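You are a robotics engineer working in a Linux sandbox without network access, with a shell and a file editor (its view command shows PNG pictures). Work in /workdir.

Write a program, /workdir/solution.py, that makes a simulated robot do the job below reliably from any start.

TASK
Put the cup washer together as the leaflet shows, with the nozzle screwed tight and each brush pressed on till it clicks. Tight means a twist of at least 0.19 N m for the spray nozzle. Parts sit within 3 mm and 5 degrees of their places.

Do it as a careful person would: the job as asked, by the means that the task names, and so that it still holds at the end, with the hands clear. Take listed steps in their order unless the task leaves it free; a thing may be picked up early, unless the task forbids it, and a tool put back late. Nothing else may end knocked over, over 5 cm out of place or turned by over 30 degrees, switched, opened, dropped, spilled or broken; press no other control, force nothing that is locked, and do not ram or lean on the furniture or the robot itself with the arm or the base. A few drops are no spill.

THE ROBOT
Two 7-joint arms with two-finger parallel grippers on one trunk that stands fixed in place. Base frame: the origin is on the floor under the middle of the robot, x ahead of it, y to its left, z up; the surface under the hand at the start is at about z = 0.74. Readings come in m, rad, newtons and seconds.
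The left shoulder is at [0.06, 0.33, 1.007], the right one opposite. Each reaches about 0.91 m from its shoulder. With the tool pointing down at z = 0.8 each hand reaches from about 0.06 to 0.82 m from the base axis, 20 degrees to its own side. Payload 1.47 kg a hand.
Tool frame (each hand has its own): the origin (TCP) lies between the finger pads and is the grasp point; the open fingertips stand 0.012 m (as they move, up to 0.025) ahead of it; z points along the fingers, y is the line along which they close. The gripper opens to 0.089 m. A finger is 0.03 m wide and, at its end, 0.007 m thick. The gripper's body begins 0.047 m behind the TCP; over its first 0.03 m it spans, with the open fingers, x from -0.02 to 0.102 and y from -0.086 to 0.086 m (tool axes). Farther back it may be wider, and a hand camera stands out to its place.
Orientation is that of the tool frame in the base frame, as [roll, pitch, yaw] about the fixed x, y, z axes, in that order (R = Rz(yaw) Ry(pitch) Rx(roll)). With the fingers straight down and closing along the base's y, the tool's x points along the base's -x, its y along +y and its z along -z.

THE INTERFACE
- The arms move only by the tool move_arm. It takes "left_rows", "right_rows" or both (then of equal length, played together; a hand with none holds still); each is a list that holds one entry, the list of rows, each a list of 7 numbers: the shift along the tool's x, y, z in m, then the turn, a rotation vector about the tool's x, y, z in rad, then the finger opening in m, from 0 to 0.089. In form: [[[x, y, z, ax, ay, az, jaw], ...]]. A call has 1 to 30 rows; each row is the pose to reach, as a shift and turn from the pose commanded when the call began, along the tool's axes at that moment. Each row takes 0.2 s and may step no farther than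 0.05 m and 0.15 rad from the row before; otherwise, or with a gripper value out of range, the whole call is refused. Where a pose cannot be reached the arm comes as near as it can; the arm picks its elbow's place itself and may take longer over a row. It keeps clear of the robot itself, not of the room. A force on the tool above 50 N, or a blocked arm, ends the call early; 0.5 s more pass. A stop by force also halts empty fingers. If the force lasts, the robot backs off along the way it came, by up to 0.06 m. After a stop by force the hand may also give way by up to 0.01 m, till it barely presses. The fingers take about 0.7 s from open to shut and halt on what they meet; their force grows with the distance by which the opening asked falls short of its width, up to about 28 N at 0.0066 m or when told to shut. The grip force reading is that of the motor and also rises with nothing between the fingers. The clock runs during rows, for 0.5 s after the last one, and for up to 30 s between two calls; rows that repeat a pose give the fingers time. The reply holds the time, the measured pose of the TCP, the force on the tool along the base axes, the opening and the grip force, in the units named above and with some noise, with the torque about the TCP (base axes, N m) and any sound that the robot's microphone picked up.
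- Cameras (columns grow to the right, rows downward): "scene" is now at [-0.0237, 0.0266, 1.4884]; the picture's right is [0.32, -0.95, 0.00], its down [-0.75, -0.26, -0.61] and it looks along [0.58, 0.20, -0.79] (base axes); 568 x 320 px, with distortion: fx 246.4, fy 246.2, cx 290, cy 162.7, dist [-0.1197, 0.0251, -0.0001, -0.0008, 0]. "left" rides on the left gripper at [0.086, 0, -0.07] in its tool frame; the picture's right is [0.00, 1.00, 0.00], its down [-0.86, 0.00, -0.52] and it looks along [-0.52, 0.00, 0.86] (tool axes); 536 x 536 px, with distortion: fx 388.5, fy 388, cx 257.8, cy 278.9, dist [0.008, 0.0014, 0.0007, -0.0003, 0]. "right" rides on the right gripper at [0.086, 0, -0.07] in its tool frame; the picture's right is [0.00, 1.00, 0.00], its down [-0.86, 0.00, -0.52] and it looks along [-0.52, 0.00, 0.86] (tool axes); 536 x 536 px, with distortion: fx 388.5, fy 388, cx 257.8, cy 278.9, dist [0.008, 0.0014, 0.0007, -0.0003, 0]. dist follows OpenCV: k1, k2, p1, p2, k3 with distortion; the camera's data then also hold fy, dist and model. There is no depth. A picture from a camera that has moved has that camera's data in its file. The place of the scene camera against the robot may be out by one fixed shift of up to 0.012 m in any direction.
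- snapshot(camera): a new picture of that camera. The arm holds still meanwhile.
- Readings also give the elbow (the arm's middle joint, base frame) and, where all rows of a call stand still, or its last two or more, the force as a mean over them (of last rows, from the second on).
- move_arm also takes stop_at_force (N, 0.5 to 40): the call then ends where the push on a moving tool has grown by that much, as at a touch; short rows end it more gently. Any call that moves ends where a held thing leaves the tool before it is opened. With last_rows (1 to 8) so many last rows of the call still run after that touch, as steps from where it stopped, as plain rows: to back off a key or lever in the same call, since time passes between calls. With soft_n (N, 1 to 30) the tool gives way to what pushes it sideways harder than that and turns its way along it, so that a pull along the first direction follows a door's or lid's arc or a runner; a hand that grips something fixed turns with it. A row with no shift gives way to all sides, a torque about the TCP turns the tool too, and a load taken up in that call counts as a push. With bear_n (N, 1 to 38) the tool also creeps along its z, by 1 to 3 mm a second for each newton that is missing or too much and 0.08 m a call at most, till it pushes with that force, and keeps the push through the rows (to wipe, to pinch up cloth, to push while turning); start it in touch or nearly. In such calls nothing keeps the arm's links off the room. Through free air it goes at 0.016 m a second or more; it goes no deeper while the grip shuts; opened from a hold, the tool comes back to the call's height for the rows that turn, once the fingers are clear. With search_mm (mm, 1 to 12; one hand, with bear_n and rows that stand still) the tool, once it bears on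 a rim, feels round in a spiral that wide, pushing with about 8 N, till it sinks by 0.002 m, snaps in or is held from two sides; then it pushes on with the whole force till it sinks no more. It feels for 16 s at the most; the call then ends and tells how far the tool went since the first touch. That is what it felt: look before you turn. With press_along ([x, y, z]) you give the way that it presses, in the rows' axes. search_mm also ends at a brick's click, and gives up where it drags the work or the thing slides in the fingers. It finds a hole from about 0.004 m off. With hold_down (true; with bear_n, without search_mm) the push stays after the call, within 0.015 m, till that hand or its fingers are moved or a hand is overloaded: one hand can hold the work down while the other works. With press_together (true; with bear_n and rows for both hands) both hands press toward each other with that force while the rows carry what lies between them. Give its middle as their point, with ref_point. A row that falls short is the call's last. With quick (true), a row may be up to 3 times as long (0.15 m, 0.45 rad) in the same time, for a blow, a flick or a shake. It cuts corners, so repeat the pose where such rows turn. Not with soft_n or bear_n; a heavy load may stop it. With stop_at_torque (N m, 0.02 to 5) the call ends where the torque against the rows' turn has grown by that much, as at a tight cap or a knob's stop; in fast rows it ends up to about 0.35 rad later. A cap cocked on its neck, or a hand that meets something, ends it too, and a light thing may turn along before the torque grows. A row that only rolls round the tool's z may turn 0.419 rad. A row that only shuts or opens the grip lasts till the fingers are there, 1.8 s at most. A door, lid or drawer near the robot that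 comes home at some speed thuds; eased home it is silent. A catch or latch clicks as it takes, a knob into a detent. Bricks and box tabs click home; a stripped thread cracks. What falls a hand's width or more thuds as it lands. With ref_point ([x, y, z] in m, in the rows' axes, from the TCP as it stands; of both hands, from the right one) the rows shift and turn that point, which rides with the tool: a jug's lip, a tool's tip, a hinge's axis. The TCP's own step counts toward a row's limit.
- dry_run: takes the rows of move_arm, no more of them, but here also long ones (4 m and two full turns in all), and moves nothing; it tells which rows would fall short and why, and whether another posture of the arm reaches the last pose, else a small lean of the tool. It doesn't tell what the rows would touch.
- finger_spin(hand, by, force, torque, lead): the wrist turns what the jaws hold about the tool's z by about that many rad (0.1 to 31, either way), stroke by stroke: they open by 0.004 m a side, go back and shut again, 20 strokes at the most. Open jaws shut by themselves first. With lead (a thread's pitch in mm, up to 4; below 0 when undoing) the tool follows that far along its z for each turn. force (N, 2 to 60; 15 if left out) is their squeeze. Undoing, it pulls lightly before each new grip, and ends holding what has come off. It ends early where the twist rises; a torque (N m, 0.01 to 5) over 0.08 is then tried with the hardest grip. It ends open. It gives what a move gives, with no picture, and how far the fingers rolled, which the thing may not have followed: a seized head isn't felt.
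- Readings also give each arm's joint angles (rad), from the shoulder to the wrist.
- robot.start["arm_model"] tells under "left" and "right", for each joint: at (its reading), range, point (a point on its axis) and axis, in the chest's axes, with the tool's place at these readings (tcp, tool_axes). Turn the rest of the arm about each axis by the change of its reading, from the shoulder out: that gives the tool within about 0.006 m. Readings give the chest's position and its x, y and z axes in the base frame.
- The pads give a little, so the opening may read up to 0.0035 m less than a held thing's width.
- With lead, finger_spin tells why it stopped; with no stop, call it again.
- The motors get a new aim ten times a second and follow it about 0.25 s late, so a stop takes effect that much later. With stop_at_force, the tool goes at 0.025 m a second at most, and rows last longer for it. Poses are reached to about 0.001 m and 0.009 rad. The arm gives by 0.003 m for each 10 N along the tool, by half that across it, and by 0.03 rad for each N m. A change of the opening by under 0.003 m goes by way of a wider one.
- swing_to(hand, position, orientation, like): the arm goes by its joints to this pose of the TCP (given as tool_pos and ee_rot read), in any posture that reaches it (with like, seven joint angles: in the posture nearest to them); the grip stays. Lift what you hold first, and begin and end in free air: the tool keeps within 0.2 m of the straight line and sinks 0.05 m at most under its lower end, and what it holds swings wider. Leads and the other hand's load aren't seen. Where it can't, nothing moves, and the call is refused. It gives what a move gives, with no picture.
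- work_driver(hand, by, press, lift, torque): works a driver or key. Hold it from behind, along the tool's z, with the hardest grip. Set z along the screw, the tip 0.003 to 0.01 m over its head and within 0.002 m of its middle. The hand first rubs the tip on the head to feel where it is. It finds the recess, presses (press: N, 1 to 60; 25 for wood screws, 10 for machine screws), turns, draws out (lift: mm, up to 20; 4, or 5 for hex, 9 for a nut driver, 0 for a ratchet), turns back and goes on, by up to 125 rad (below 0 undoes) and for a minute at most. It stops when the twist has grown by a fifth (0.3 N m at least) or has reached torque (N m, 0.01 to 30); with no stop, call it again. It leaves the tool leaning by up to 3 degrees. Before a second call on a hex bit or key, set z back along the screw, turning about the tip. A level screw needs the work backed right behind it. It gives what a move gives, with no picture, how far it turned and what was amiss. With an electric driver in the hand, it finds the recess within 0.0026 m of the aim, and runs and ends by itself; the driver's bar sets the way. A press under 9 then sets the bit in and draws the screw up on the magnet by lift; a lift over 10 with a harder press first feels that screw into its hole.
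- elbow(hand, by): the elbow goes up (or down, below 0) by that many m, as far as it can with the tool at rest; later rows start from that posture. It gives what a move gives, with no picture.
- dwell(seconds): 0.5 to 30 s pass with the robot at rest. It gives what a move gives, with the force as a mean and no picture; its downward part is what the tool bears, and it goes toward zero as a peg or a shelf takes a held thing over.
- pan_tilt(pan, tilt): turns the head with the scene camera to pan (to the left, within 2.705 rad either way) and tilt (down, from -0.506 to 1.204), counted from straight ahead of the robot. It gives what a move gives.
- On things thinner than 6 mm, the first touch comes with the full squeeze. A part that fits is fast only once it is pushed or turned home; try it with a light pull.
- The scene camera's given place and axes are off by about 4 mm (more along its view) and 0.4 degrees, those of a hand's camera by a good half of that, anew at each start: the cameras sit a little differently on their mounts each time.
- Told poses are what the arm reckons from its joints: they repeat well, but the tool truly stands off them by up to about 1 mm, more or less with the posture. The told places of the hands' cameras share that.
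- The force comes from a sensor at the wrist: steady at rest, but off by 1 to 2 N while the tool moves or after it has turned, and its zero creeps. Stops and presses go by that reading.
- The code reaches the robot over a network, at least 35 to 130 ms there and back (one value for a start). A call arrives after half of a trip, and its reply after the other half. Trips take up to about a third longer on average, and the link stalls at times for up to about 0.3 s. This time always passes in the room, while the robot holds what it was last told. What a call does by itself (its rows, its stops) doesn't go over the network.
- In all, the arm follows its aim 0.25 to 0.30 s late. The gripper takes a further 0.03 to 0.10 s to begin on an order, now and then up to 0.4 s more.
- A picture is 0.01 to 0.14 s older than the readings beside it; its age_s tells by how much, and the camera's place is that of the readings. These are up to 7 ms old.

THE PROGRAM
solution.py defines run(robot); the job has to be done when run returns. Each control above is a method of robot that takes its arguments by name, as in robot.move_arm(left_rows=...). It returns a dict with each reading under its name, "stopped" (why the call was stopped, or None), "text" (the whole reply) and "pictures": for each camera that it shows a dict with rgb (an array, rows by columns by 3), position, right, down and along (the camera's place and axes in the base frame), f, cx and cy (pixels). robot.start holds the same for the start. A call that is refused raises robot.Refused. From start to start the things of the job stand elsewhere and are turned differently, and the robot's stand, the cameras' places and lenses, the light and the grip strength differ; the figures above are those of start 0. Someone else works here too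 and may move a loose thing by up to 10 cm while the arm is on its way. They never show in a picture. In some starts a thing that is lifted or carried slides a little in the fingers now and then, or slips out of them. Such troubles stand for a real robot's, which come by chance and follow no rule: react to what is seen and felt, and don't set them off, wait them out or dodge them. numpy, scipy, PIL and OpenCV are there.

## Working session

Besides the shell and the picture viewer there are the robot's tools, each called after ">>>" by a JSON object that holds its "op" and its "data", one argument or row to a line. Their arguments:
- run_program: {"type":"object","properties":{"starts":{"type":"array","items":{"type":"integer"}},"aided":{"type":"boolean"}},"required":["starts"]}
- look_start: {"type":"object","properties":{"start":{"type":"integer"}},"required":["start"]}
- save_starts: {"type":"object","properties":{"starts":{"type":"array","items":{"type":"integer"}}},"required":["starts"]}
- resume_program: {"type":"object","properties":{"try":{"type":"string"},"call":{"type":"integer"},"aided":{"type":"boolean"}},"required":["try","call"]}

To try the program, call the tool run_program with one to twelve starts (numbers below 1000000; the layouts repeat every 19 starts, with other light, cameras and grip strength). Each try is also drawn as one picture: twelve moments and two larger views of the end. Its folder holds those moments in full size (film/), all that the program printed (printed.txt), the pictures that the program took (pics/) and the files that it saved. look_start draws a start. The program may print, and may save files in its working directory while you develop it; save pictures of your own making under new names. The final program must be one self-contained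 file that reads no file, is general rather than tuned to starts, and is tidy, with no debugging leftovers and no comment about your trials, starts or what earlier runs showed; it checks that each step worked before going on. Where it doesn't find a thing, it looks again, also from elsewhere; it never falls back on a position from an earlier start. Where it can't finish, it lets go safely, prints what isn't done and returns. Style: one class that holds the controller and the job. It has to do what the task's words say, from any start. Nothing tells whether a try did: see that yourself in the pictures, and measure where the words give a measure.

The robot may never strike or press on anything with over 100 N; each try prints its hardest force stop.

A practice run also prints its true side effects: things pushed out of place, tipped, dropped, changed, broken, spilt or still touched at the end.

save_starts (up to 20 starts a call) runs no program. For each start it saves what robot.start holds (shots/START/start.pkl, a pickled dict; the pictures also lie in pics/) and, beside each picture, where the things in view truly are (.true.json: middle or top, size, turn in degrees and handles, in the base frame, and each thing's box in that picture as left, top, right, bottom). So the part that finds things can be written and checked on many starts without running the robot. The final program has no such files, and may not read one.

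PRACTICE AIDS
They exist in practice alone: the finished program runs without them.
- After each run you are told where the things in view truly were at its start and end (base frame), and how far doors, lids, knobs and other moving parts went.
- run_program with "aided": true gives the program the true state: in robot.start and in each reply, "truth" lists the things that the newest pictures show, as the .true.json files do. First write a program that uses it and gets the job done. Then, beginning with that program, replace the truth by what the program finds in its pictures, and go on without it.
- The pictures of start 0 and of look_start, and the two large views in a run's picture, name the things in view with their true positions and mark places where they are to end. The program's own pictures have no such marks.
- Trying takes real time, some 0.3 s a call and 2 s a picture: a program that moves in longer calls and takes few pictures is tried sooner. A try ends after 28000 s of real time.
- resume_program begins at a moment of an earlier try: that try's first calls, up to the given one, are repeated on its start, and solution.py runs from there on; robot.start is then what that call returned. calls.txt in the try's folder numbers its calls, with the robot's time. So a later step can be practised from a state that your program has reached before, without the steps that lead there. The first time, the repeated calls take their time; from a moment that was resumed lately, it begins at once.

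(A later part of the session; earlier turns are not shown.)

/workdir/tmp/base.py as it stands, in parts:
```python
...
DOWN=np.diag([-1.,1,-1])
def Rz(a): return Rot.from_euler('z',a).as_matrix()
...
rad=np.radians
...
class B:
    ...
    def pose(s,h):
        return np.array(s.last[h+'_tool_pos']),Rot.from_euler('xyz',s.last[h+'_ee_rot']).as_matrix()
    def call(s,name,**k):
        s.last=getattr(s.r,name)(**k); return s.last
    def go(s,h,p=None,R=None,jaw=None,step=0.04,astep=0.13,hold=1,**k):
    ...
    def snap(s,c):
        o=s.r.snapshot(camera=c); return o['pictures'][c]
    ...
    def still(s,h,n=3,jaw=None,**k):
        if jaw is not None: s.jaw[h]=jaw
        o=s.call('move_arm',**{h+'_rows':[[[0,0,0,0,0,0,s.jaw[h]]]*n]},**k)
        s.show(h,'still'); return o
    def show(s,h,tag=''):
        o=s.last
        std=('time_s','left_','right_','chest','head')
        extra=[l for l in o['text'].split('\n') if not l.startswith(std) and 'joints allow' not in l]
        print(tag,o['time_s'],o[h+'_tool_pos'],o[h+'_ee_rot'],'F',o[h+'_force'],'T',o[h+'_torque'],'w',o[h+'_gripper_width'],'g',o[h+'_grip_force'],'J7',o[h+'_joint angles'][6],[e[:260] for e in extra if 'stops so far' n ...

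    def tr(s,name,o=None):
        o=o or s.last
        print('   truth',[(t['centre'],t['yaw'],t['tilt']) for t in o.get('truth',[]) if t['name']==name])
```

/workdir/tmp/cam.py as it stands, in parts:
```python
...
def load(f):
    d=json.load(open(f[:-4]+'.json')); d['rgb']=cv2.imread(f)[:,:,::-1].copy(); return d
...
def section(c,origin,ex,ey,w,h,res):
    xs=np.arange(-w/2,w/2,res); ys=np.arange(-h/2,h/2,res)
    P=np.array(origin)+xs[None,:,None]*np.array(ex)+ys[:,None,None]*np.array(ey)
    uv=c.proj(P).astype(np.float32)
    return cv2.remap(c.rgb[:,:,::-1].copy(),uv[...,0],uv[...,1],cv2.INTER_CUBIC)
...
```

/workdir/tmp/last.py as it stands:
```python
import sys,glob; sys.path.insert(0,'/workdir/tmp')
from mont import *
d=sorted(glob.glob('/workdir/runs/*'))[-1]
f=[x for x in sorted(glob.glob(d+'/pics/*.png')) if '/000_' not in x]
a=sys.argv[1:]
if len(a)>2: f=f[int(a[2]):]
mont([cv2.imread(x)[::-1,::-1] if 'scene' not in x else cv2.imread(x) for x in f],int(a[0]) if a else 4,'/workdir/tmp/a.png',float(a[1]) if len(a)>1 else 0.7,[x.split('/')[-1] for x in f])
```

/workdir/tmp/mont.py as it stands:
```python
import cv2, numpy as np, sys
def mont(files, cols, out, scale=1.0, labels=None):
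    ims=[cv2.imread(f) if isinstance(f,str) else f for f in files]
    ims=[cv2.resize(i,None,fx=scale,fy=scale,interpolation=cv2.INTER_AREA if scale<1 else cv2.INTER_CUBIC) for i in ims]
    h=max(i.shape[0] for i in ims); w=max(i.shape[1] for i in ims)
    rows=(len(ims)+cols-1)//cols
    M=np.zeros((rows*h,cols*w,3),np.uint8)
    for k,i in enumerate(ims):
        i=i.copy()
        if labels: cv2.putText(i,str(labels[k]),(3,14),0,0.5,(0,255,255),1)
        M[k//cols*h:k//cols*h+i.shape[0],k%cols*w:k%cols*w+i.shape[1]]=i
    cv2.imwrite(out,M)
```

```bash
cd /workdir; python3 tmp/last.py 3 0.8; cat $(ls -d runs/* | tail -1)/printed.txt
```

```text
still 52.8 [0.3654, 0.1652, 0.7688] [-3.121, 0.005, 2.934] F [1.2, 3.8, 16.6] T [-0.59, 0.33, -0.07] w 0.0555 g 20.5 J7 2.719 []
   truth [([0.364, 0.159, 0.749], 48.0, 2)]
go short [0.362 0.165 0.84 ] 54.7 [0.3596, 0.1629, 0.8333] [3.119, 0.0, 2.932] F [-0.3, 0.1, 0.0] T [-0.03, -0.06, -0.02] w 0.0459 g 21.9 J7 2.85 []
 54.7 [0.3596, 0.1629, 0.8333] [3.119, 0.0, 2.932] F [-0.3, 0.1, 0.0] T [-0.03, -0.06, -0.02] w 0.0459 g 21.9 J7 2.85 []
   truth [([0.357, 0.153, 0.809], 47.0, 9)]
 56.8 [0.5243, 0.303, 0.8399] [-3.138, -0.007, 2.615] F [-0.3, -0.1, 0.2] T [0.0, -0.05, 0.0] w 0.0459 g 22.2 J7 2.248 []
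   truth [([0.519, 0.295, 0.816], 29.0, 8)]
go short [0.524 0.303 0.79 ] 58.4 [0.5238, 0.3029, 0.8348] [3.138, -0.002, 2.617] F [-0.2, 0.1, 0.5] T [-0.01, -0.03, 0.01] w 0.0459 g 22.9 J7 2.241 ["stopped in row 5 (left hand): the force on the tool changed by as much as was asked; the commanded pose now lies on the row's line, as far along as the tool got"]
 58.4 [0.5238, 0.3029, 0.8348] [3.138, -0.002, 2.617] F [-0.2, 0.1, 0.5] T [-0.01, -0.03, 0.01] w 0.0459 g 22.9 J7 2.241 ["stopped in row 5 (left hand): the force on the tool changed by as much as was asked; the commanded pose now lies on the row's line, as far along as the tool got"]
   truth [([0.518, 0.295, 0.811], 29.0, 8)]
still 59.7 [0.5238, 0.3029, 0.8347] [3.138, -0.002, 2.617] F [-0.2, 0.2, 0.1] T [-0.02, -0.02, 0.0] w 0.0888 g 0.1 J7 2.239 []
   truth [([0.529, 0.314, 0.822], 29.0, 8)]
   truth [([0.53, 0.314, 0.887], 29.0, 8)]
go short [0.435 0.387 0.768] 64.8 [0.4364, 0.3831, 0.7743] [-3.126, 0.002, 3.136] F [-5.2, -8.4, 22.0] T [-0.55, 0.15, -0.11] w 0.0564 g 12.0 J7 2.463 []
still 65.8 [0.4372, 0.3845, 0.7764] [-3.11, 0.003, 3.133] F [-5.6, -4.8, 26.0] T [-1.15, 0.1, -0.2] w 0.0516 g 17.3 J7 2.447 []
   truth [([0.436, 0.388, 0.751], 94.0, 0)]
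go short [0.435 0.387 0.85 ] 67.1 [0.433, 0.3864, 0.8409] [3.107, 0.0, -3.136] F [-0.2, 0.0, -0.2] T [0.0, -0.03, -0.01] w 0.0453 g 22.9 J7 2.585 []
go short [0.524 0.303 0.84 ] 70.0 [0.5189, 0.3083, 0.8409] [3.138, -0.003, -2.4] F [0.7, -0.4, -0.9] T [0.07, 0.1, 0.0] w 0.0453 g 21.9 J7 3.054 ['left hand out of reach, approached as far as the arm can: row 7 (row 7: joint 7 at its end (1 is at the shoulder); short by 0.006 m and 0.035 rad)']
   truth [([0.436, 0.388, 0.751], 94.0, 0)]
go short [0.524 0.303 0.815] 71.9 [0.519, 0.3078, 0.8332] [3.138, -0.003, -2.4] F [-0.1, -0.1, -0.4] T [0.01, -0.01, 0.0] w 0.0453 g 21.3 J7 3.056 ['left hand out of reach, approached as far as the arm can: row 5 (row 5: joint 7 at its end (1 is at the shoulder); short by 0.003 m and 0.017 rad)']
 71.9 [0.519, 0.3078, 0.8332] [3.138, -0.003, -2.4] F [-0.1, -0.1, -0.4] T [0.01, -0.01, 0.0] w 0.0453 g 21.3 J7 3.056 ['left hand out of reach, approached as far as the arm can: row 5 (row 5: joint 7 at its end (1 is at the shoulder); short by 0.003 m and 0.017 rad)']
   truth [([0.436, 0.388, 0.751], 94.0, 0)]
 95.6 [0.5241, 0.3102, 0.8549] [3.053, 0.001, 1.635] F [-0.3, 1.4, 3.3] T [-0.16, -0.38, 0.0] w 0.0096 g 22.7 J7 0.841 ['fingers rolled: 5.411', 'strokes: 2', 'stopped: the grip shut on nothing']
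   truth [([0.436, 0.388, 0.751], 94.0, 0)]
   truth [([0.547, 0.31, 0.804], 99.0, 64)]
 116.5 [0.5247, 0.3055, 0.8638] [3.098, -0.07, 0.592] F [-1.9, 0.7, 1.3] T [-0.11, -0.26, -0.01] w 0.0 g 18.0 J7 -0.094 ['fingers rolled: 4.189', 'strokes: 2', 'stopped: the grip shut on nothing']
   truth [([0.436, 0.388, 0.751], 94.0, 0)]
   truth [([0.505, 0.29, 0.799], -83.0, 47)]
 118.6 [0.5247, 0.3056, 0.8638] [3.098, -0.07, 0.592] F [-1.6, 1.0, 1.2] T [-0.15, -0.21, -0.01] w 0.0 g 18.4 J7 -0.094 ['fingers rolled: 0.0', 'strokes: 0', 'stopped: the jaws are shut, and hold nothing']
   truth [([0.436, 0.388, 0.751], 94.0, 0)]
   truth [([0.505, 0.29, 0.799], -83.0, 47)]
```

View /workdir/tmp/a.png

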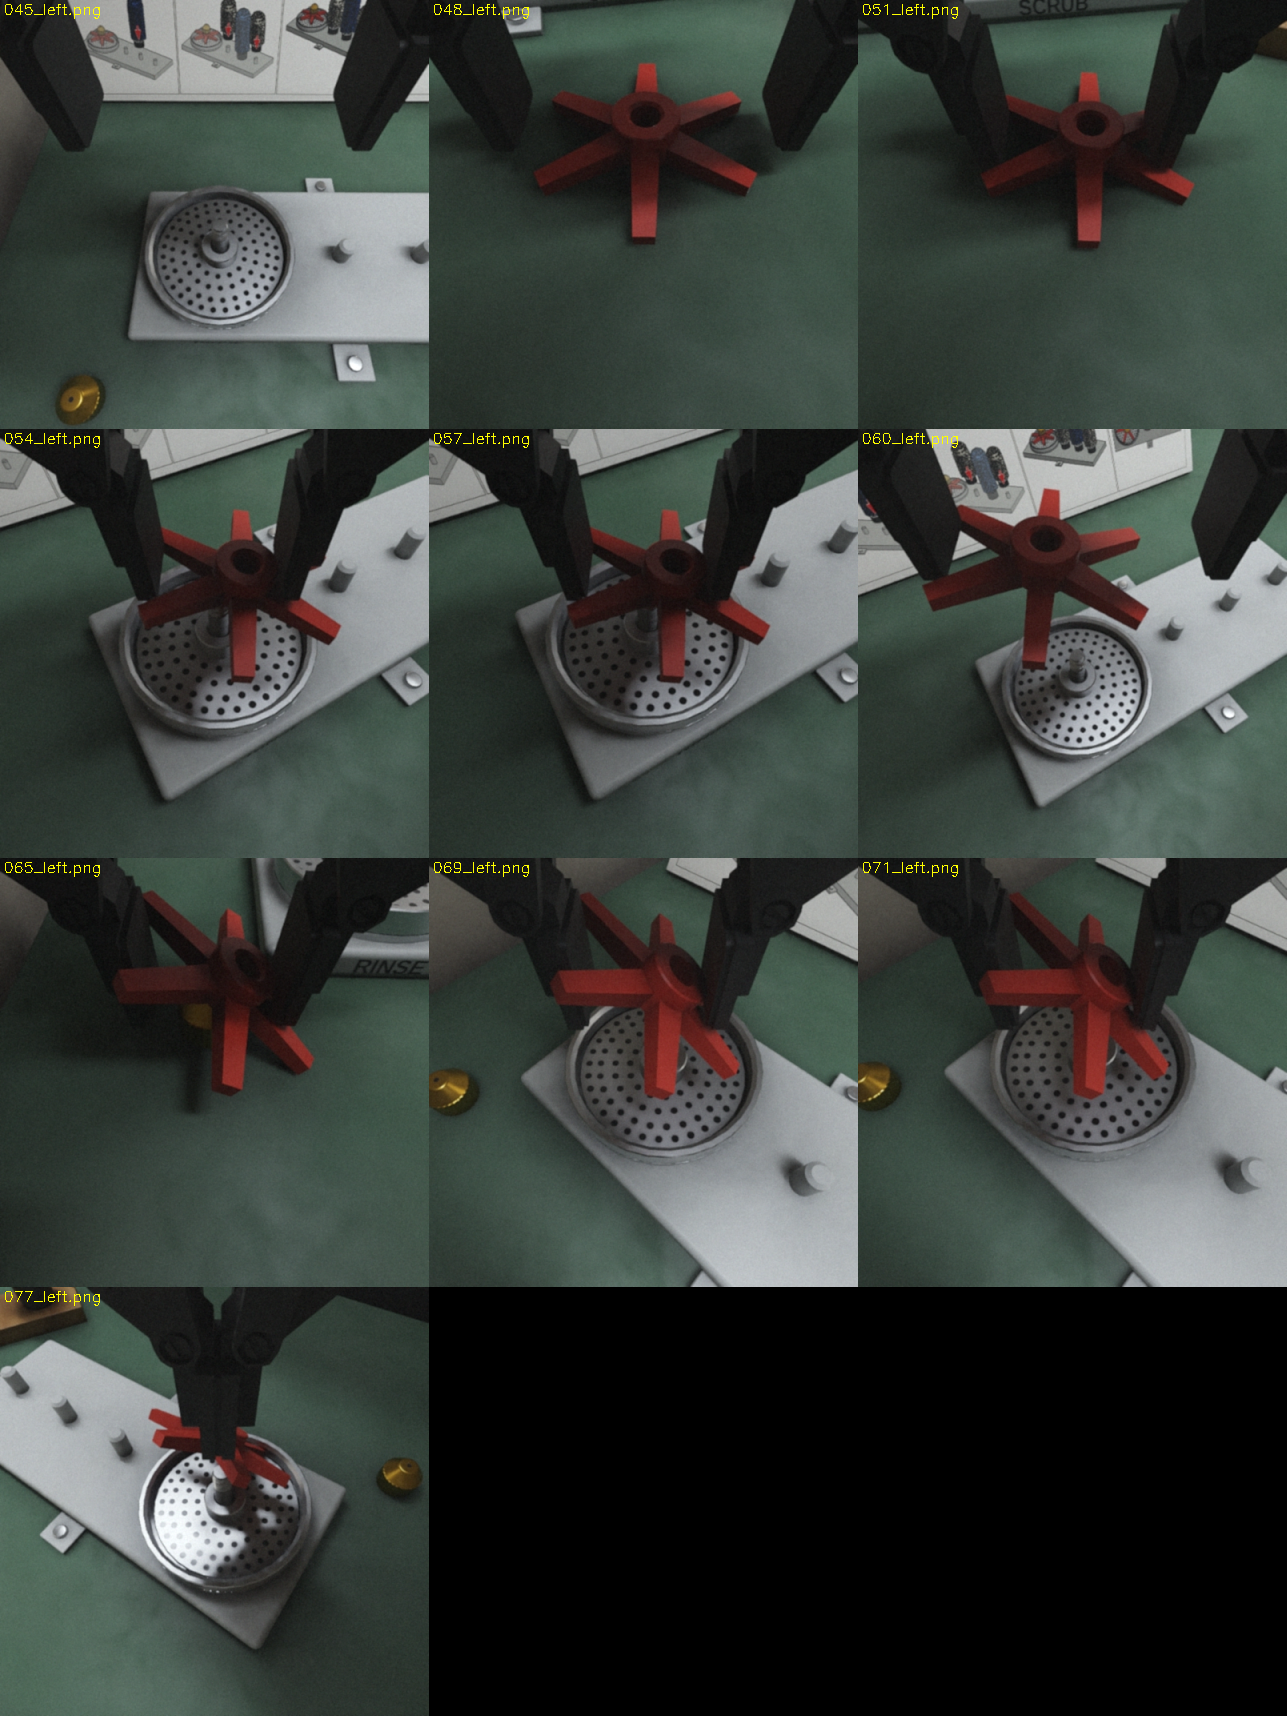

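```bash
cd /workdir; cat tmp/base.py > solution.py; cat >> solution.py <<'E'
def run(robot):
    b=B(robot); L='left'
    R=Rz(rad(-12))@DOWN
    b.go(L,[0.362,0.165,0.85],R,0.034)
    b.go(L,[0.362,0.165,0.784],R,step=0.02); b.snap(L)
    b.go(L,[0.362,0.165,0.770],R,step=0.001,stop_at_force=3); b.show(L,'touch')
    p=b.pose(L)[0]; b.go(L,[0.362,0.165,p[2]+0.001],R)
    b.still(L,1,0.0); b.snap(L); b.tr('rinser star')
    b.go(L,[0.362,0.165,0.84],R); b.show(L); b.tr('rinser star')
    R=Rz(rad(-30))@DOWN
    b.go(L,[0.524,0.3027,0.85],R); b.snap(L); b.show(L); b.tr('rinser star')
    b.go(L,[0.524,0.3027,0.80],R,step=0.002,stop_at_force=4); b.snap(L); b.tr('rinser star')
    b.still(L,1,0.04); b.tr('rinser star')
    b.go(L,[0.524,0.3027,0.9],R); b.snap(L); b.tr('rinser star')
    b.go(L,[0.435,0.387,0.85],DOWN,0.05)
    b.go(L,[0.435,0.387,0.7675],DOWN,step=0.02)
    b.still(L,1,0.0); b.snap(L); b.tr('spray nozzle')
    b.go(L,[0.435,0.387,0.85],DOWN)
    R=DOWN
    b.go(L,[0.524,0.3027,0.84],R); b.snap(L); b.tr('spray nozzle')
    b.go(L,[0.524,0.3027,0.815],R,step=0.001,stop_at_force=3); b.snap(L); b.tr('spray nozzle')
    for i in range(3):
        b.call('finger_spin',hand=L,by=12.0,force=15,torque=0.25,lead=1.5); b.show(L); b.tr('spray nozzle'); b.tr('rinser star')
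    b.snap(L)
E
sed -i "s/\[e\[:260\] for e in extra/[e[:160].replace('the force on the tool changed by as much as was asked; the commanded pose now lies on the row','FORCE')[:130] for e in extra/" tmp/base.py solution.py
```

```text
(no output)
```

>>> {"op": "resume_program", "data": {
  "try": "005_start1",
  "call": 36,
  "aided": true
}}

```text
start 1: the program ran to its end; ended at 193 s after 28 calls; force stops 0; side effects: none; picture: runs/007_start1/film.png
truly, at the start (base frame, m): round strainer middle [0.32, 0.387, 0.748], turned -104.0 degrees; rinser star middle [0.362, 0.165, 0.748], turned 48.0 degrees; spray nozzle middle [0.435, 0.387, 0.751], turned 95.0 degrees; short brush middle [0.433, 0.014, 0.818], turned 57.0 degrees; tall brush middle [0.581, -0.082, 0.836], turned 57.0 degrees; short brush middle [0.507, -0.034, 0.818], turned 57.0 degrees; brush rest middle [0.507, -0.034, 0.755], turned -123.0 degrees; red line plug middle [0.55, -0.233, 0.748], turned -18.0 degrees; blue line plug middle [0.604, -0.233, 0.748], turned -18.0 degrees; cup washer leaflet middle [0.801, 0.247, 0.873], turned -90.0 degrees; yellow line plug middle [0.658, -0.233, 0.748], turned -18.0 degrees
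truly, at the end (base frame, m): round strainer middle [0.524, 0.303, 0.768], turned -107.0 degrees; rinser star middle [0.524, 0.303, 0.784], turned 31.0 degrees; spray nozzle middle [0.525, 0.303, 0.803], turned 80.0 degrees; short brush middle [0.433, 0.014, 0.818], turned 57.0 degrees; tall brush middle [0.581, -0.082, 0.836], turned 57.0 degrees; short brush middle [0.507, -0.034, 0.818], turned 57.0 degrees; cup washer leaflet middle [0.801, 0.247, 0.873], turned -90.0 degrees; brush rest middle [0.507, -0.034, 0.755], turned -123.0 degrees; red line plug middle [0.55, -0.233, 0.748], turned -18.0 degrees; blue line plug middle [0.604, -0.233, 0.748], turned -18.0 degrees
touch 54.0 [0.3621, 0.1646, 0.7729] [3.14, -0.002, 2.931] F [0.1, 0.0, 0.7] T [-0.02, 0.0, 0.02] w 0.0336 g 0.0 J7 2.754 ["stopped in row 14 (left hand): FORCE's line, as far along as the tool go"]
still 56.3 [0.3619, 0.1647, 0.774] [-3.136, 0.002, 2.932] F [0.3, 0.0, 0.0] T [-0.03, 0.04, 0.01] w 0.0249 g 22.9 J7 2.745 []
   truth [([0.362, 0.164, 0.748], 48.0, 0)]
 57.7 [0.3623, 0.1651, 0.8401] [-3.141, 0.002, 2.932] F [0.3, -0.1, 0.1] T [0.01, 0.05, 0.02] w 0.0249 g 22.6 J7 2.824 []
   truth [([0.362, 0.165, 0.814], 48.0, 0)]
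 59.7 [0.5237, 0.3043, 0.849] [-3.138, -0.002, 2.623] F [-0.5, 0.2, 0.2] T [-0.03, -0.07, 0.01] w 0.0249 g 23.0 J7 2.281 []
   truth [([0.523, 0.305, 0.824], 31.0, 0)]
go short [0.524 0.303 0.8  ] 64.9 [0.5247, 0.3025, 0.8097] [3.136, -0.002, 2.615] F [1.7, -0.4, 0.1] T [0.02, 0.03, 0.0] w 0.0249 g 23.0 J7 2.206 ["stopped in row 23 (left hand): FORCE's line, as far along as the tool go"]
   truth [([0.524, 0.303, 0.784], 30.0, 1)]
still 66.1 [0.5235, 0.3023, 0.8098] [3.136, -0.002, 2.615] F [0.2, 0.2, -0.4] T [-0.03, 0.02, 0.0] w 0.0399 g 0.1 J7 2.206 []
   truth [([0.524, 0.303, 0.784], 31.0, 0)]
   truth [([0.524, 0.303, 0.784], 31.0, 0)]
still 72.3 [0.4339, 0.3867, 0.7669] [3.14, -0.004, -3.138] F [0.5, -0.4, -0.6] T [0.05, 0.08, 0.0] w 0.0249 g 23.1 J7 2.473 []
   truth [([0.434, 0.387, 0.751], 95.0, 0)]
   truth [([0.524, 0.303, 0.824], 95.0, 0)]
go short [0.524 0.303 0.815] 79.8 [0.5245, 0.3028, 0.8251] [-3.138, 0.002, -3.141] F [-0.1, -0.3, 0.2] T [0.04, -0.02, 0.01] w 0.0249 g 23.6 J7 2.731 ["stopped in row 18 (left hand): FORCE's line, as far along as the tool go"]
   truth [([0.525, 0.303, 0.809], 95.0, 0)]
 120.5 [0.5254, 0.3031, 0.8208] [3.142, 0.009, 0.564] F [-0.9, 0.6, 0.7] T [-0.09, -0.13, 0.01] w 0.0381 g 0.1 J7 -0.026 ['fingers rolled: 12.008', 'strokes: 5']
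   truth [([0.525, 0.303, 0.806], 128.0, 0)]
   truth [([0.524, 0.303, 0.784], 31.0, 0)]
 161.8 [0.5251, 0.3024, 0.8166] [3.135, -0.005, -2.023] F [-0.5, 0.1, 0.4] T [-0.03, -0.09, 0.0] w 0.0381 g 0.2 J7 -2.367 ['fingers rolled: 12.008', 'strokes: 5']
   truth [([0.525, 0.303, 0.803], 164.0, 0)]
   truth [([0.524, 0.303, 0.784], 31.0, 0)]
 193.1 [0.525, 0.3023, 0.8169] [-3.132, 0.005, 1.367] F [-1.0, -0.2, 0.7] T [0.02, -0.16, 0.01] w 0.0372 g 0.2 J7 0.696 ['fingers rolled: 1.536', 'strokes: 4', 'stopped: the twist at the wrist rose to the torque asked for']
   truth [([0.525, 0.303, 0.803], 80.0, 0)]
   truth [([0.524, 0.303, 0.784], 31.0, 0)]
```

```bash
cd /workdir; python3 tmp/last.py 3 0.7 1; head -14 $(ls -d runs/* | tail -1)/printed.txt
```

```text
touch 54.0 [0.3621, 0.1646, 0.7729] [3.14, -0.002, 2.931] F [0.1, 0.0, 0.7] T [-0.02, 0.0, 0.02] w 0.0336 g 0.0 J7 2.754 ["stopped in row 14 (left hand): FORCE's line, as far along as the tool go"]
still 56.3 [0.3619, 0.1647, 0.774] [-3.136, 0.002, 2.932] F [0.3, 0.0, 0.0] T [-0.03, 0.04, 0.01] w 0.0249 g 22.9 J7 2.745 []
   truth [([0.362, 0.164, 0.748], 48.0, 0)]
 57.7 [0.3623, 0.1651, 0.8401] [-3.141, 0.002, 2.932] F [0.3, -0.1, 0.1] T [0.01, 0.05, 0.02] w 0.0249 g 22.6 J7 2.824 []
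   truth [([0.362, 0.165, 0.814], 48.0, 0)]
 59.7 [0.5237, 0.3043, 0.849] [-3.138, -0.002, 2.623] F [-0.5, 0.2, 0.2] T [-0.03, -0.07, 0.01] w 0.0249 g 23.0 J7 2.281 []
   truth [([0.523, 0.305, 0.824], 31.0, 0)]
go short [0.524 0.303 0.8  ] 64.9 [0.5247, 0.3025, 0.8097] [3.136, -0.002, 2.615] F [1.7, -0.4, 0.1] T [0.02, 0.03, 0.0] w 0.0249 g 23.0 J7 2.206 ["stopped in row 23 (left hand): FORCE's line, as far along as the tool go"]
   truth [([0.524, 0.303, 0.784], 30.0, 1)]
still 66.1 [0.5235, 0.3023, 0.8098] [3.136, -0.002, 2.615] F [0.2, 0.2, -0.4] T [-0.03, 0.02, 0.0] w 0.0399 g 0.1 J7 2.206 []
   truth [([0.524, 0.303, 0.784], 31.0, 0)]
   truth [([0.524, 0.303, 0.784], 31.0, 0)]
still 72.3 [0.4339, 0.3867, 0.7669] [3.14, -0.004, -3.138] F [0.5, -0.4, -0.6] T [0.05, 0.08, 0.0] w 0.0249 g 23.1 J7 2.473 []
   truth [([0.434, 0.387, 0.751], 95.0, 0)]
```

View /workdir/tmp/a.png

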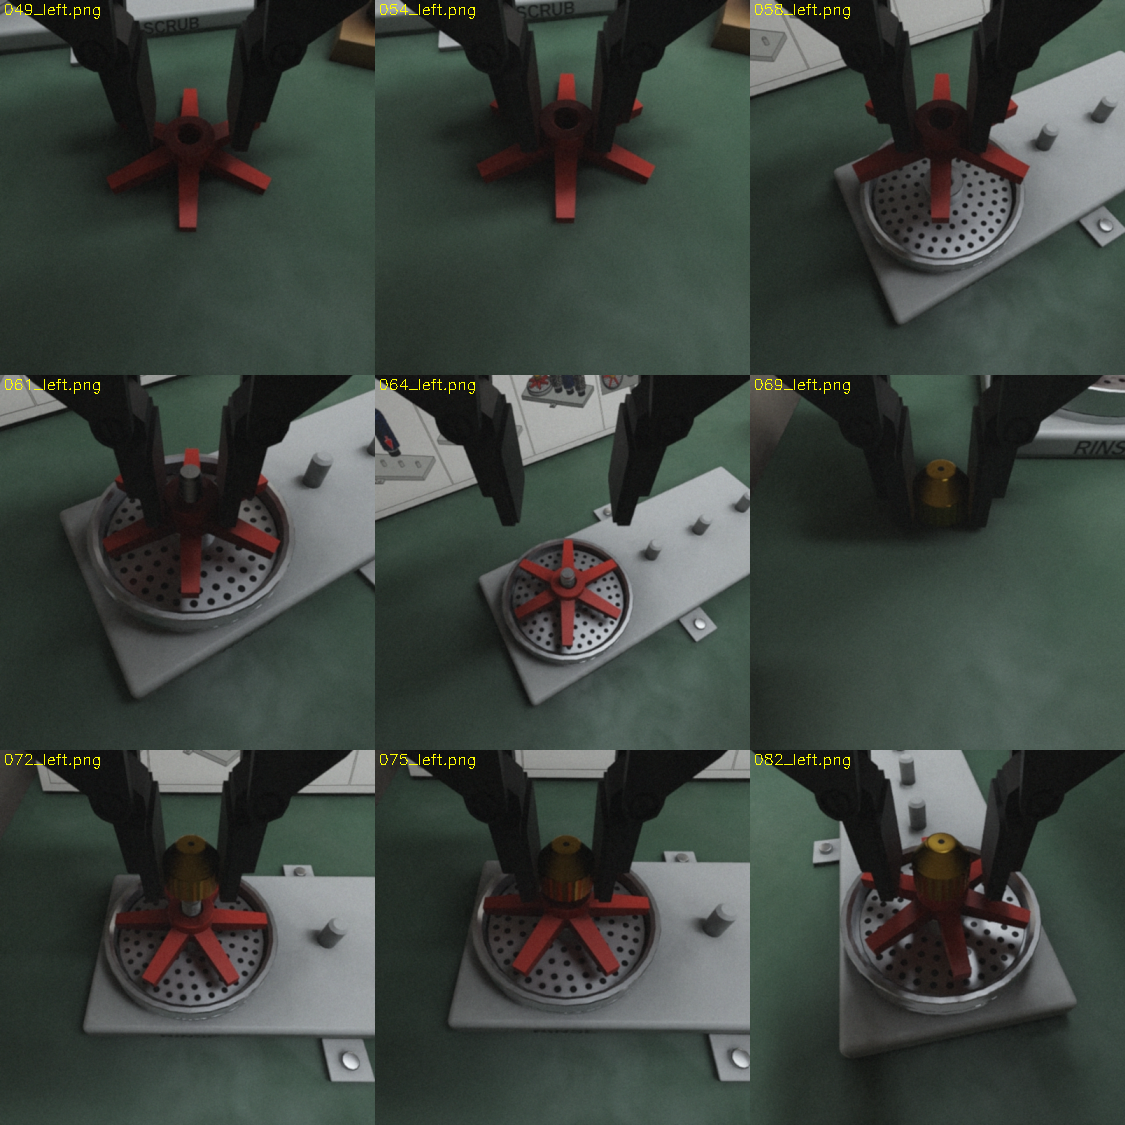

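```bash
cd /workdir; tail -3 runs/007_start1/calls.txt; cat tmp/base.py > solution.py; cat >> solution.py <<'E'
def run(robot):
    b=B(robot); L='left'
    b.go(L,[0.524,0.3027,1.0])
    for a in (-60,-30): b.go(L,None,Rz(rad(a))@DOWN,0.089)
    R=Rz(rad(-33))@DOWN
    b.go(L,[0.581,-0.082,1.0],R); b.snap(L)
    b.go(L,[0.581,-0.082,0.89],R,step=0.02); b.snap(L)
    b.still(L,1,0.0); b.snap(L); b.tr('tall brush')
    b.go(L,[0.581,-0.082,0.93],R,step=0.005); b.show(L); b.tr('tall brush')
    b.go(L,[0.581,-0.082,1.04],R); b.snap(L)
    b.go(L,[0.5245,0.158,1.04],DOWN)
    b.go(L,[0.5245,0.158,0.92],DOWN); b.snap(L);b.show(L); b.tr('tall brush')
    b.go(L,[0.5245,0.158,0.885],DOWN,step=0.002,stop_at_force=4); b.tr('tall brush')
    for f in (8,15,22,30,38):
        b.still(L,8,bear_n=f); b.tr('tall brush')
    b.snap(L)
    b.still(L,1,0.089); b.tr('tall brush')
    b.go(L,[0.5245,0.158,1.0],DOWN); b.snap(L); b.tr('tall brush')
E
```

```text
62 161.8 s finger_spin
63 193.1 s finger_spin
64 193.2 s snapshot
```

>>> {"op": "resume_program", "data": {
  "try": "007_start1",
  "call": 64,
  "aided": true
}}

```text
start 1: the program ran to its end; ended at 234 s after 25 calls; force stops 0; side effects: none; picture: runs/008_start1/film.png
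truly, at the start (base frame, m): round strainer middle [0.32, 0.387, 0.748], turned -104.0 degrees; rinser star middle [0.362, 0.165, 0.748], turned 48.0 degrees; spray nozzle middle [0.435, 0.387, 0.751], turned 95.0 degrees; short brush middle [0.433, 0.014, 0.818], turned 57.0 degrees; tall brush middle [0.581, -0.082, 0.836], turned 57.0 degrees; short brush middle [0.507, -0.034, 0.818], turned 57.0 degrees; brush rest middle [0.507, -0.034, 0.755], turned -123.0 degrees; red line plug middle [0.55, -0.233, 0.748], turned -18.0 degrees; blue line plug middle [0.604, -0.233, 0.748], turned -18.0 degrees; cup washer leaflet middle [0.801, 0.247, 0.873], turned -90.0 degrees; yellow line plug middle [0.658, -0.233, 0.748], turned -18.0 degrees
truly, at the end (base frame, m): round strainer middle [0.524, 0.303, 0.768], turned -107.0 degrees; rinser star middle [0.524, 0.303, 0.784], turned 34.0 degrees; spray nozzle middle [0.525, 0.303, 0.803], turned 81.0 degrees; short brush middle [0.433, 0.014, 0.818], turned 57.0 degrees; tall brush middle [0.525, 0.157, 0.836], turned 90.0 degrees; short brush middle [0.507, -0.034, 0.818], turned 57.0 degrees; brush rest middle [0.507, -0.034, 0.755], turned -123.0 degrees; cup washer leaflet middle [0.801, 0.247, 0.873], turned -90.0 degrees; red line plug middle [0.55, -0.233, 0.748], turned -18.0 degrees; blue line plug middle [0.604, -0.233, 0.748], turned -18.0 degrees
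still 206.4 [0.5799, -0.0819, 0.8908] [-3.14, 0.0, 2.566] F [-0.3, 0.1, 0.0] T [-0.03, -0.04, 0.01] w 0.0489 g 22.5 J7 2.765 []
   truth [([0.581, -0.082, 0.836], 57.0, 0)]
 209.0 [0.5813, -0.0829, 0.9296] [-3.14, 0.0, 2.566] F [-0.3, 0.3, -0.7] T [-0.05, -0.04, 0.0] w 0.0489 g 22.7 J7 2.801 []
   truth [([0.582, -0.083, 0.875], 57.0, 0)]
go short [ 0.581 -0.082  1.04 ] 210.4 [0.5805, -0.0811, 1.0295] [3.134, -0.003, 2.567] F [-0.1, -0.1, -0.3] T [0.0, -0.02, 0.01] w 0.0489 g 22.7 J7 3.03 ['left hand out of reach, approached as far as the arm can: row 3 (row 3: joint 7 at its end (1 is at the shoulder); short by 0.011 ']
 214.5 [0.5245, 0.1579, 0.9198] [3.139, -0.002, -3.14] F [0.1, -0.2, -0.7] T [0.04, 0.01, 0.01] w 0.0489 g 22.6 J7 2.745 []
   truth [([0.525, 0.158, 0.865], 90.0, 0)]
go short [0.524 0.158 0.885] 218.4 [0.5248, 0.1571, 0.8923] [3.141, -0.003, -3.141] F [0.0, -0.6, 0.1] T [-0.13, 0.07, -0.01] w 0.0489 g 23.1 J7 2.737 ["stopped in row 16 (left hand): FORCE's line, as far along as the tool go"]
   truth [([0.525, 0.157, 0.837], 90.0, 0)]
still 220.7 [0.5243, 0.1573, 0.8911] [-3.14, -0.003, -3.14] F [-4.6, -0.6, 6.3] T [-0.18, 0.13, 0.0] w 0.0489 g 22.2 J7 2.735 ['heard: snap']
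   truth [([0.525, 0.157, 0.836], 90.0, 0)]
still 222.9 [0.5243, 0.1573, 0.8911] [3.142, -0.003, 3.142] F [-7.1, -0.5, 13.5] T [-0.18, 0.25, 0.0] w 0.0489 g 23.0 J7 2.735 []
   truth [([0.525, 0.157, 0.836], 90.0, 0)]
still 225.2 [0.5244, 0.1574, 0.891] [-3.138, -0.002, 3.138] F [-11.0, -1.0, 22.3] T [-0.07, 0.2, 0.17] w 0.0489 g 22.4 J7 2.73 []
   truth [([0.525, 0.157, 0.836], 90.0, 0)]
still 227.4 [0.5267, 0.1573, 0.8842] [-3.14, 0.009, 3.133] F [-6.8, -1.1, 25.6] T [-0.08, 0.14, -0.01] w 0.0489 g 22.6 J7 2.721 []
   truth [([0.525, 0.157, 0.836], 90.0, 0)]
still 229.6 [0.5286, 0.1571, 0.8697] [-3.138, 0.012, 3.133] F [-8.0, -1.1, 37.3] T [-0.04, 0.18, 0.0] w 0.0489 g 23.0 J7 2.716 []
   truth [([0.525, 0.157, 0.836], 90.0, 0)]
still 231.8 [0.5285, 0.1572, 0.8699] [-3.14, 0.014, 3.133] F [-0.1, 0.2, 0.2] T [-0.02, -0.01, -0.02] w 0.0888 g 0.0 J7 2.717 []
   truth [([0.525, 0.157, 0.836], 90.0, 0)]
go short [0.524 0.158 1.   ] 233.4 [0.5225, 0.1585, 0.978] [3.138, -0.012, -3.14] F [-0.1, 0.3, 0.3] T [-0.05, -0.02, -0.01] w 0.0888 g 0.2 J7 2.78 []
   truth [([0.525, 0.157, 0.836], 90.0, 0)]
```

```bash
cd /workdir; python3 tmp/last.py 4 0.7 1; head -8 $(ls -d runs/* | tail -1)/printed.txt
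```

```text
still 206.4 [0.5799, -0.0819, 0.8908] [-3.14, 0.0, 2.566] F [-0.3, 0.1, 0.0] T [-0.03, -0.04, 0.01] w 0.0489 g 22.5 J7 2.765 []
   truth [([0.581, -0.082, 0.836], 57.0, 0)]
 209.0 [0.5813, -0.0829, 0.9296] [-3.14, 0.0, 2.566] F [-0.3, 0.3, -0.7] T [-0.05, -0.04, 0.0] w 0.0489 g 22.7 J7 2.801 []
   truth [([0.582, -0.083, 0.875], 57.0, 0)]
go short [ 0.581 -0.082  1.04 ] 210.4 [0.5805, -0.0811, 1.0295] [3.134, -0.003, 2.567] F [-0.1, -0.1, -0.3] T [0.0, -0.02, 0.01] w 0.0489 g 22.7 J7 3.03 ['left hand out of reach, approached as far as the arm can: row 3 (row 3: joint 7 at its end (1 is at the shoulder); short by 0.011 ']
 214.5 [0.5245, 0.1579, 0.9198] [3.139, -0.002, -3.14] F [0.1, -0.2, -0.7] T [0.04, 0.01, 0.01] w 0.0489 g 22.6 J7 2.745 []
   truth [([0.525, 0.158, 0.865], 90.0, 0)]
go short [0.524 0.158 0.885] 218.4 [0.5248, 0.1571, 0.8923] [3.141, -0.003, -3.141] F [0.0, -0.6, 0.1] T [-0.13, 0.07, -0.01] w 0.0489 g 23.1 J7 2.737 ["stopped in row 16 (left hand): FORCE's line, as far along as the tool go"]
```

View /workdir/tmp/a.png

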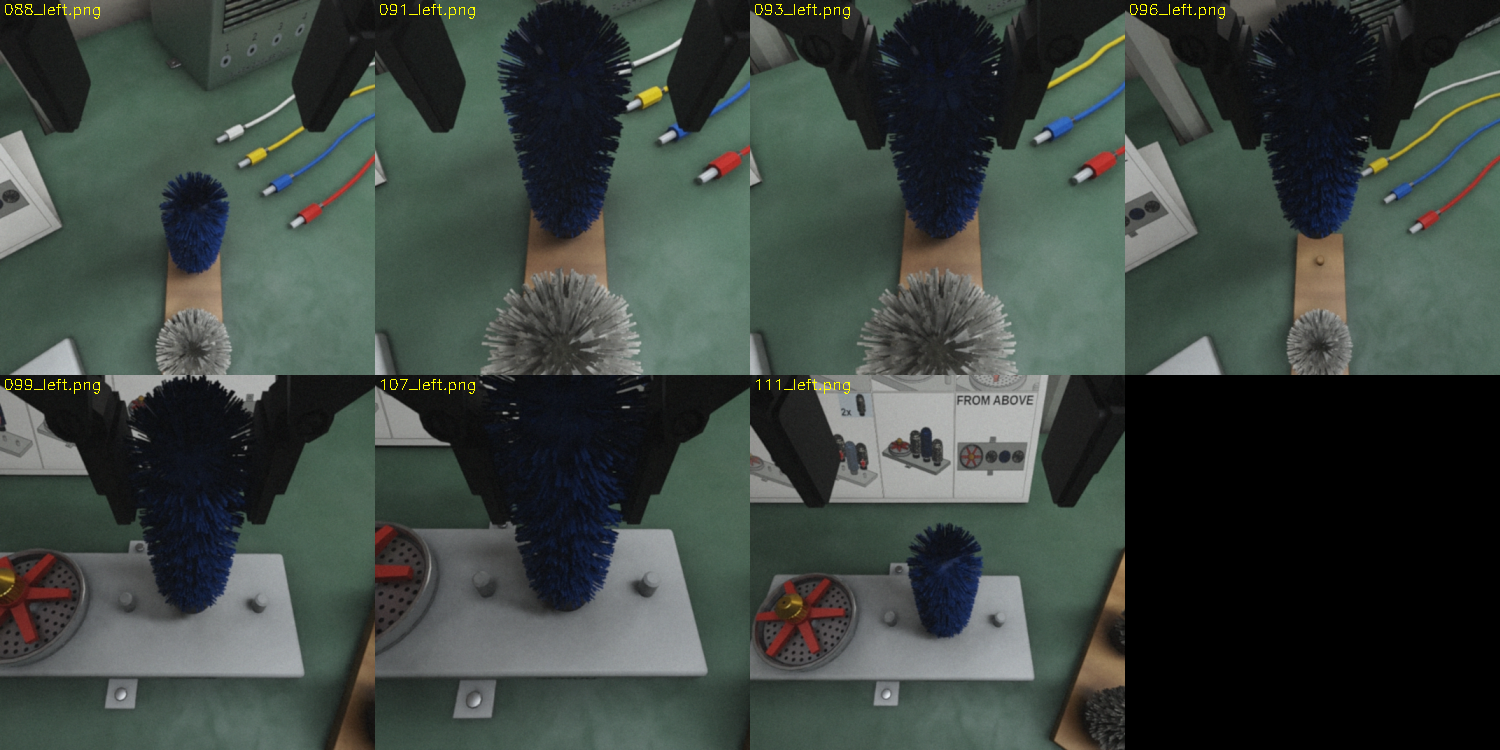

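View /workdir/runs/008_start1/film.png

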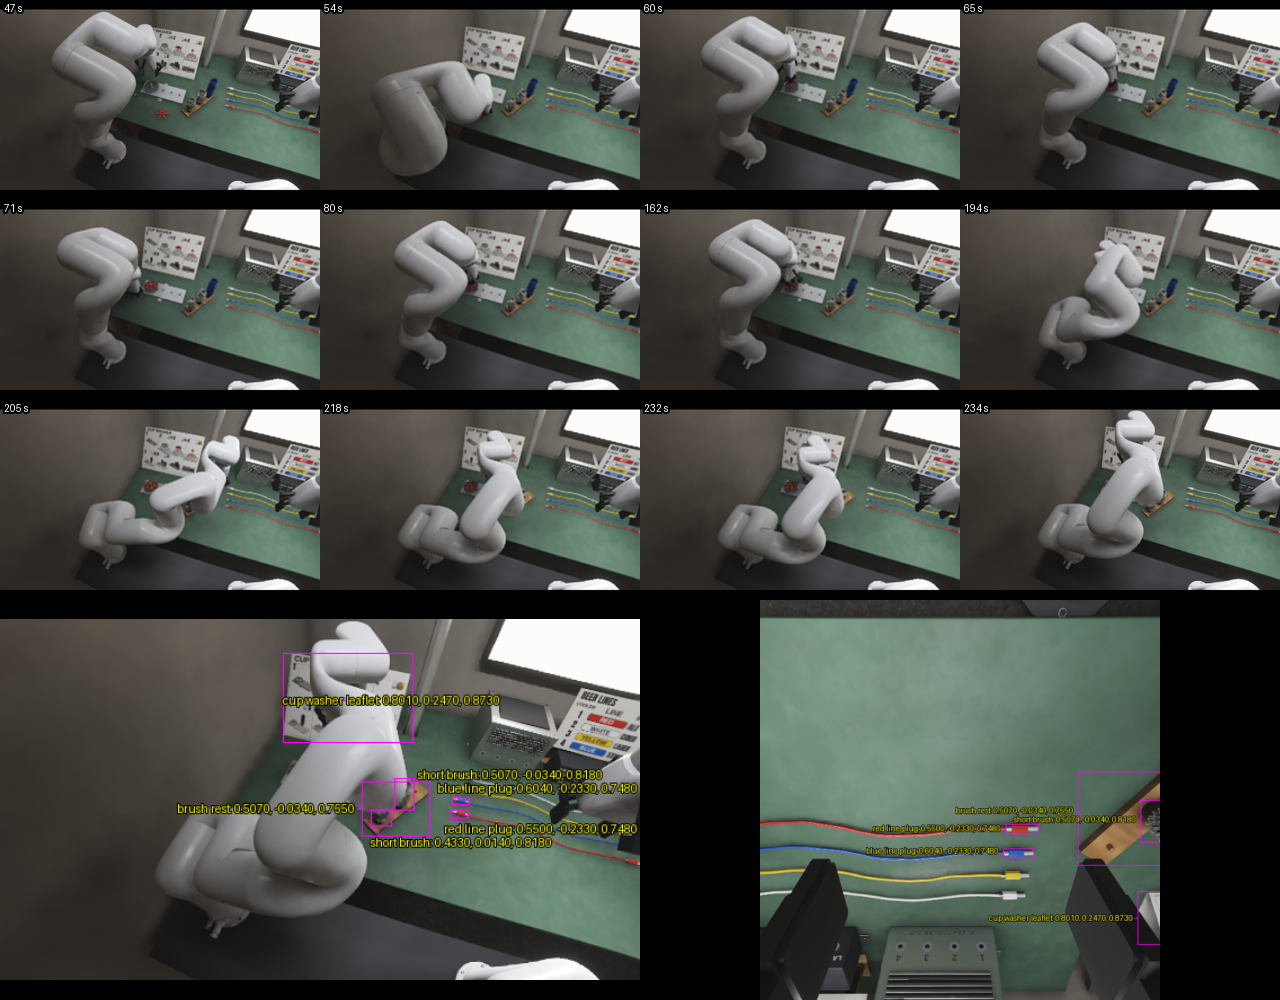

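```bash
cd /workdir; cat > tmp/kin.py <<'E'
import numpy as np, pickle
from scipy.spatial.transform import Rotation as Rot
class Arm:
    def __init__(s,start,h):
        m=start['arm_model'][h]; s.at=np.array(m['at']); s.rng=np.array(m['range']); s.pt=np.array(m['point'])+start['chest position']
        s.ax=np.array(m['axis']); s.ax/=np.linalg.norm(s.ax,axis=1)[:,None]; s.tcp=np.array(m['tcp'])+start['chest position']; s.R=np.array(m['tool_axes']).T
    def fk(s,q):
        R=np.eye(3); t=np.zeros(3); P=[];A=[]
        for i in range(7):
            P.append(R@s.pt[i]+t); A.append(R@s.ax[i])
            Q=Rot.from_rotvec(s.ax[i]*(q[i]-s.at[i])).as_matrix()
            t=t+R@(s.pt[i]-Q@s.pt[i]); R=R@Q
        return R@s.tcp+t,R@s.R,np.array(P),np.array(A)
    def ik(s,p,R,q):
        q=q.copy()
        for it in range(80):
            x,Q,P,A=s.fk(q); e=np.r_[p-x,0.3*Rot.from_matrix(R@Q.T).as_rotvec()]
            if np.linalg.norm(e)<2e-4: break
            J=np.r_[np.cross(A,x-P).T,0.3*A.T]
            dq=J.T@np.linalg.solve(J@J.T+1e-4*np.eye(6),e); dq*=min(1,0.3/np.abs(dq).max())
            q=q+dq; q[:6]=np.clip(q[:6],s.rng[:6,0],s.rng[:6,1])
        return q,np.linalg.norm(e)
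E
python3 - <<'E'
import sys; sys.path.insert(0,'tmp')
from kin import *
for i in range(19):
    d=pickle.load(open(f'shots/{i}/start.pkl','rb'))
    print(i,d['left_elbow'],d['left_joint angles'],d['left_ee_rot'][2],d['right_joint angles'][6],d['right_ee_rot'][2], d['pictures']['left']['f'],d['pictures']['left']['cx'],d['pictures']['left']['cy'])
d=pickle.load(open(f'shots/1/start.pkl','rb')); a=Arm(d,'left')
DOWN=np.diag([-1.,1,-1])
for z in (0.77,0.86,0.9,0.95,1.0):
  out=[]
  for tilt in (0,10,20,30,45):
    q=a.at.copy(); R=Rot.from_euler('y',-tilt,degrees=True).as_matrix()@DOWN
    for r in np.arange(0.5,0.95,0.005):
        q,e=a.ik(np.array([0.06+r,0.33,z]),R,q)
        if e>1e-3: break
    out.append(round(r-0.005,3))
  print(z,out)
print(np.linalg.norm(a.pt[3]-a.pt[0]),np.linalg.norm(a.pt[4]-a.pt[3]),a.pt[4]-a.tcp)
E
```

```text
0 [-0.0138, 0.176, 1.2507] [-0.962, -0.756, 0.56, 2.154, 0.374, 1.656, 2.644] -3.14 -2.37 3.142 388.5 257.8 278.9
1 [-0.056, 0.147, 1.2111] [-0.906, -0.972, 0.424, 2.361, 0.347, 1.698, 2.524] 3.133 -2.372 -3.141 388.5 257.8 278.9
2 [0.0839, 0.2533, 1.294] [-1.396, -0.374, 0.773, 1.995, 0.262, 1.422, 2.445] -3.14 -2.318 -3.14 388.5 257.8 278.9
3 [0.0021, 0.27, 1.2929] [-0.639, -0.452, 0.258, 2.065, 0.115, 1.515, 2.724] 3.135 -2.386 -3.14 388.5 257.8 278.9
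4 [0.002, 0.2119, 1.2741] [-0.878, -0.593, 0.616, 2.149, 0.328, 1.501, 2.768] -3.141 -2.47 3.141 388.5 257.8 278.9
5 [0.0031, 0.3639, 1.297] [0.398, -0.396, -0.188, 2.241, -0.075, 1.288, -2.896] -3.14 -2.464 3.142 388.5 257.8 278.9
6 [-0.004, 0.2661, 1.2909] [-0.702, -0.482, 0.145, 2.075, 0.066, 1.545, 2.567] 3.141 -2.416 3.14 388.5 257.8 278.9
7 [0.0519, 0.298, 1.303] [-0.709, -0.257, 0.368, 2.182, 0.098, 1.203, 2.756] -3.14 -2.403 -3.141 388.5 257.8 278.9
8 [0.0492, 0.2121, 1.2799] [-1.166, -0.52, 0.777, 2.098, 0.36, 1.44, 2.632] -3.142 -2.429 3.141 388.5 257.8 278.9
9 [0.0151, 0.1699, 1.254] [-1.1, -0.721, 0.674, 2.187, 0.424, 1.559, 2.569] 3.136 -2.443 3.141 388.5 257.8 278.9
10 [0.0831, 0.311, 1.3032] [-0.801, -0.14, 0.593, 2.039, 0.082, 1.22, 2.904] -3.14 -2.525 3.14 388.5 257.8 278.9
11 [0.083, 0.2509, 1.2931] [-1.318, -0.351, 0.911, 2.049, 0.283, 1.323, 2.63] -3.142 -2.466 3.141 388.5 257.8 278.9
12 [-0.004, 0.1989, 1.266] [-0.911, -0.651, 0.599, 2.138, 0.349, 1.566, 2.724] 3.141 -2.384 -3.139 388.5 257.8 278.9
13 [0.053, 0.2959, 1.3029] [-0.766, -0.26, 0.394, 2.073, 0.103, 1.311, 2.733] -3.14 -2.276 -3.14 388.5 257.8 278.9
14 [-0.0179, 0.2184, 1.2721] [-0.791, -0.628, 0.456, 2.251, 0.264, 1.471, 2.704] -3.14 2.51 3.142 388.5 257.8 278.9
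15 [0.013, 0.1719, 1.2548] [-1.093, -0.723, 0.632, 2.178, 0.401, 1.583, 2.557] -3.141 2.473 3.142 388.5 257.8 278.9
16 [0.0342, 0.243, 1.2909] [-0.981, -0.45, 0.531, 2.178, 0.227, 1.363, 2.601] -3.14 2.679 3.141 388.5 257.8 278.9
17 [0.1099, 0.2399, 1.286] [-1.6, -0.391, 1.14, 2.019, 0.365, 1.312, 2.553] -3.142 -2.424 -3.141 388.5 257.8 278.9
18 [-0.0219, 0.189, 1.2559] [-0.881, -0.726, 0.522, 2.162, 0.339, 1.634, 2.688] -3.142 -2.442 -3.14 388.5 257.8 278.9
0.77 [np.float64(0.725), np.float64(0.765), np.float64(0.8), np.float64(0.835), np.float64(0.865)]
0.86 [np.float64(0.715), np.float64(0.76), np.float64(0.8), np.float64(0.835), np.float64(0.875)]
0.9 [np.float64(0.71), np.float64(0.755), np.float64(0.795), np.float64(0.83), np.float64(0.76)]
0.95 [np.float64(0.695), np.float64(0.74), np.float64(0.785), np.float64(0.825), np.float64(0.87)]
1.0 [np.float64(0.68), np.float64(0.725), np.float64(0.77), np.float64(0.815), np.float64(0.865)]
0.2977118573386018 0.3511554356691635 [-0.0626 -0.0444  0.2465]
```

```bash
cd /workdir; python3 - <<'E'
import sys,glob,pickle; sys.path.insert(0,'tmp')
from mont import *; from cam import *
ims=[]
for i in range(19):
    th={}
    for c in ['scene','left','right']:
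        for t in json.load(open(f'shots/{i}/pics/000_{c}.true.json'))['things']: th[t['name']]=t
    pl=th.get('red line plug')
    P=np.array(pl['centre'][:2])+[-0.0255,0.536]
    print(i,pl['centre'],pl['yaw'],P, 'tall',np.round(th['tall brush']['centre'][:2]-P,3),'nozzle',np.round(th['spray nozzle']['centre'][:2]-P,3),'strainer',np.round(th['round strainer']['centre'][:2]-P,3))
    c=Cam(f'shots/{i}/pics/000_left.png')
    im=section(c,[P[0],P[1]-0.05,0.756],[0,-1,0],[-1,0,0],0.47,0.3,0.001)
    cv2.circle(im,(235-50,150),51,(0,255,0),1)
    ims.append(im)
mont(ims,4,'tmp/a.png',0.8,list(range(19)))
E
```

```text
0 [0.6, -0.133, 0.748] -18.0 [0.5745 0.403 ] tall [-0.015 -0.302] nozzle [-0.17  -0.379] strainer [-0.108  0.087]
1 [0.55, -0.233, 0.748] -18.0 [0.5245 0.303 ] tall [ 0.056 -0.385] nozzle [-0.09   0.084] strainer [-0.205  0.084]
2 [0.6, -0.133, 0.748] -18.0 [0.5745 0.403 ] tall [ 0.033 -0.317] nozzle [-0.048 -0.422] strainer [-0.174  0.067]
3 [0.7, -0.183, 0.748] -18.0 [0.6745 0.353 ] tall [ 0.073 -0.392] nozzle [-0.236  0.107] strainer [-0.139  0.09 ]Traceback (most recent call last):
  File "<stdin>", line 9, in <module>
TypeError: 'NoneType' object is not subscriptable
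```

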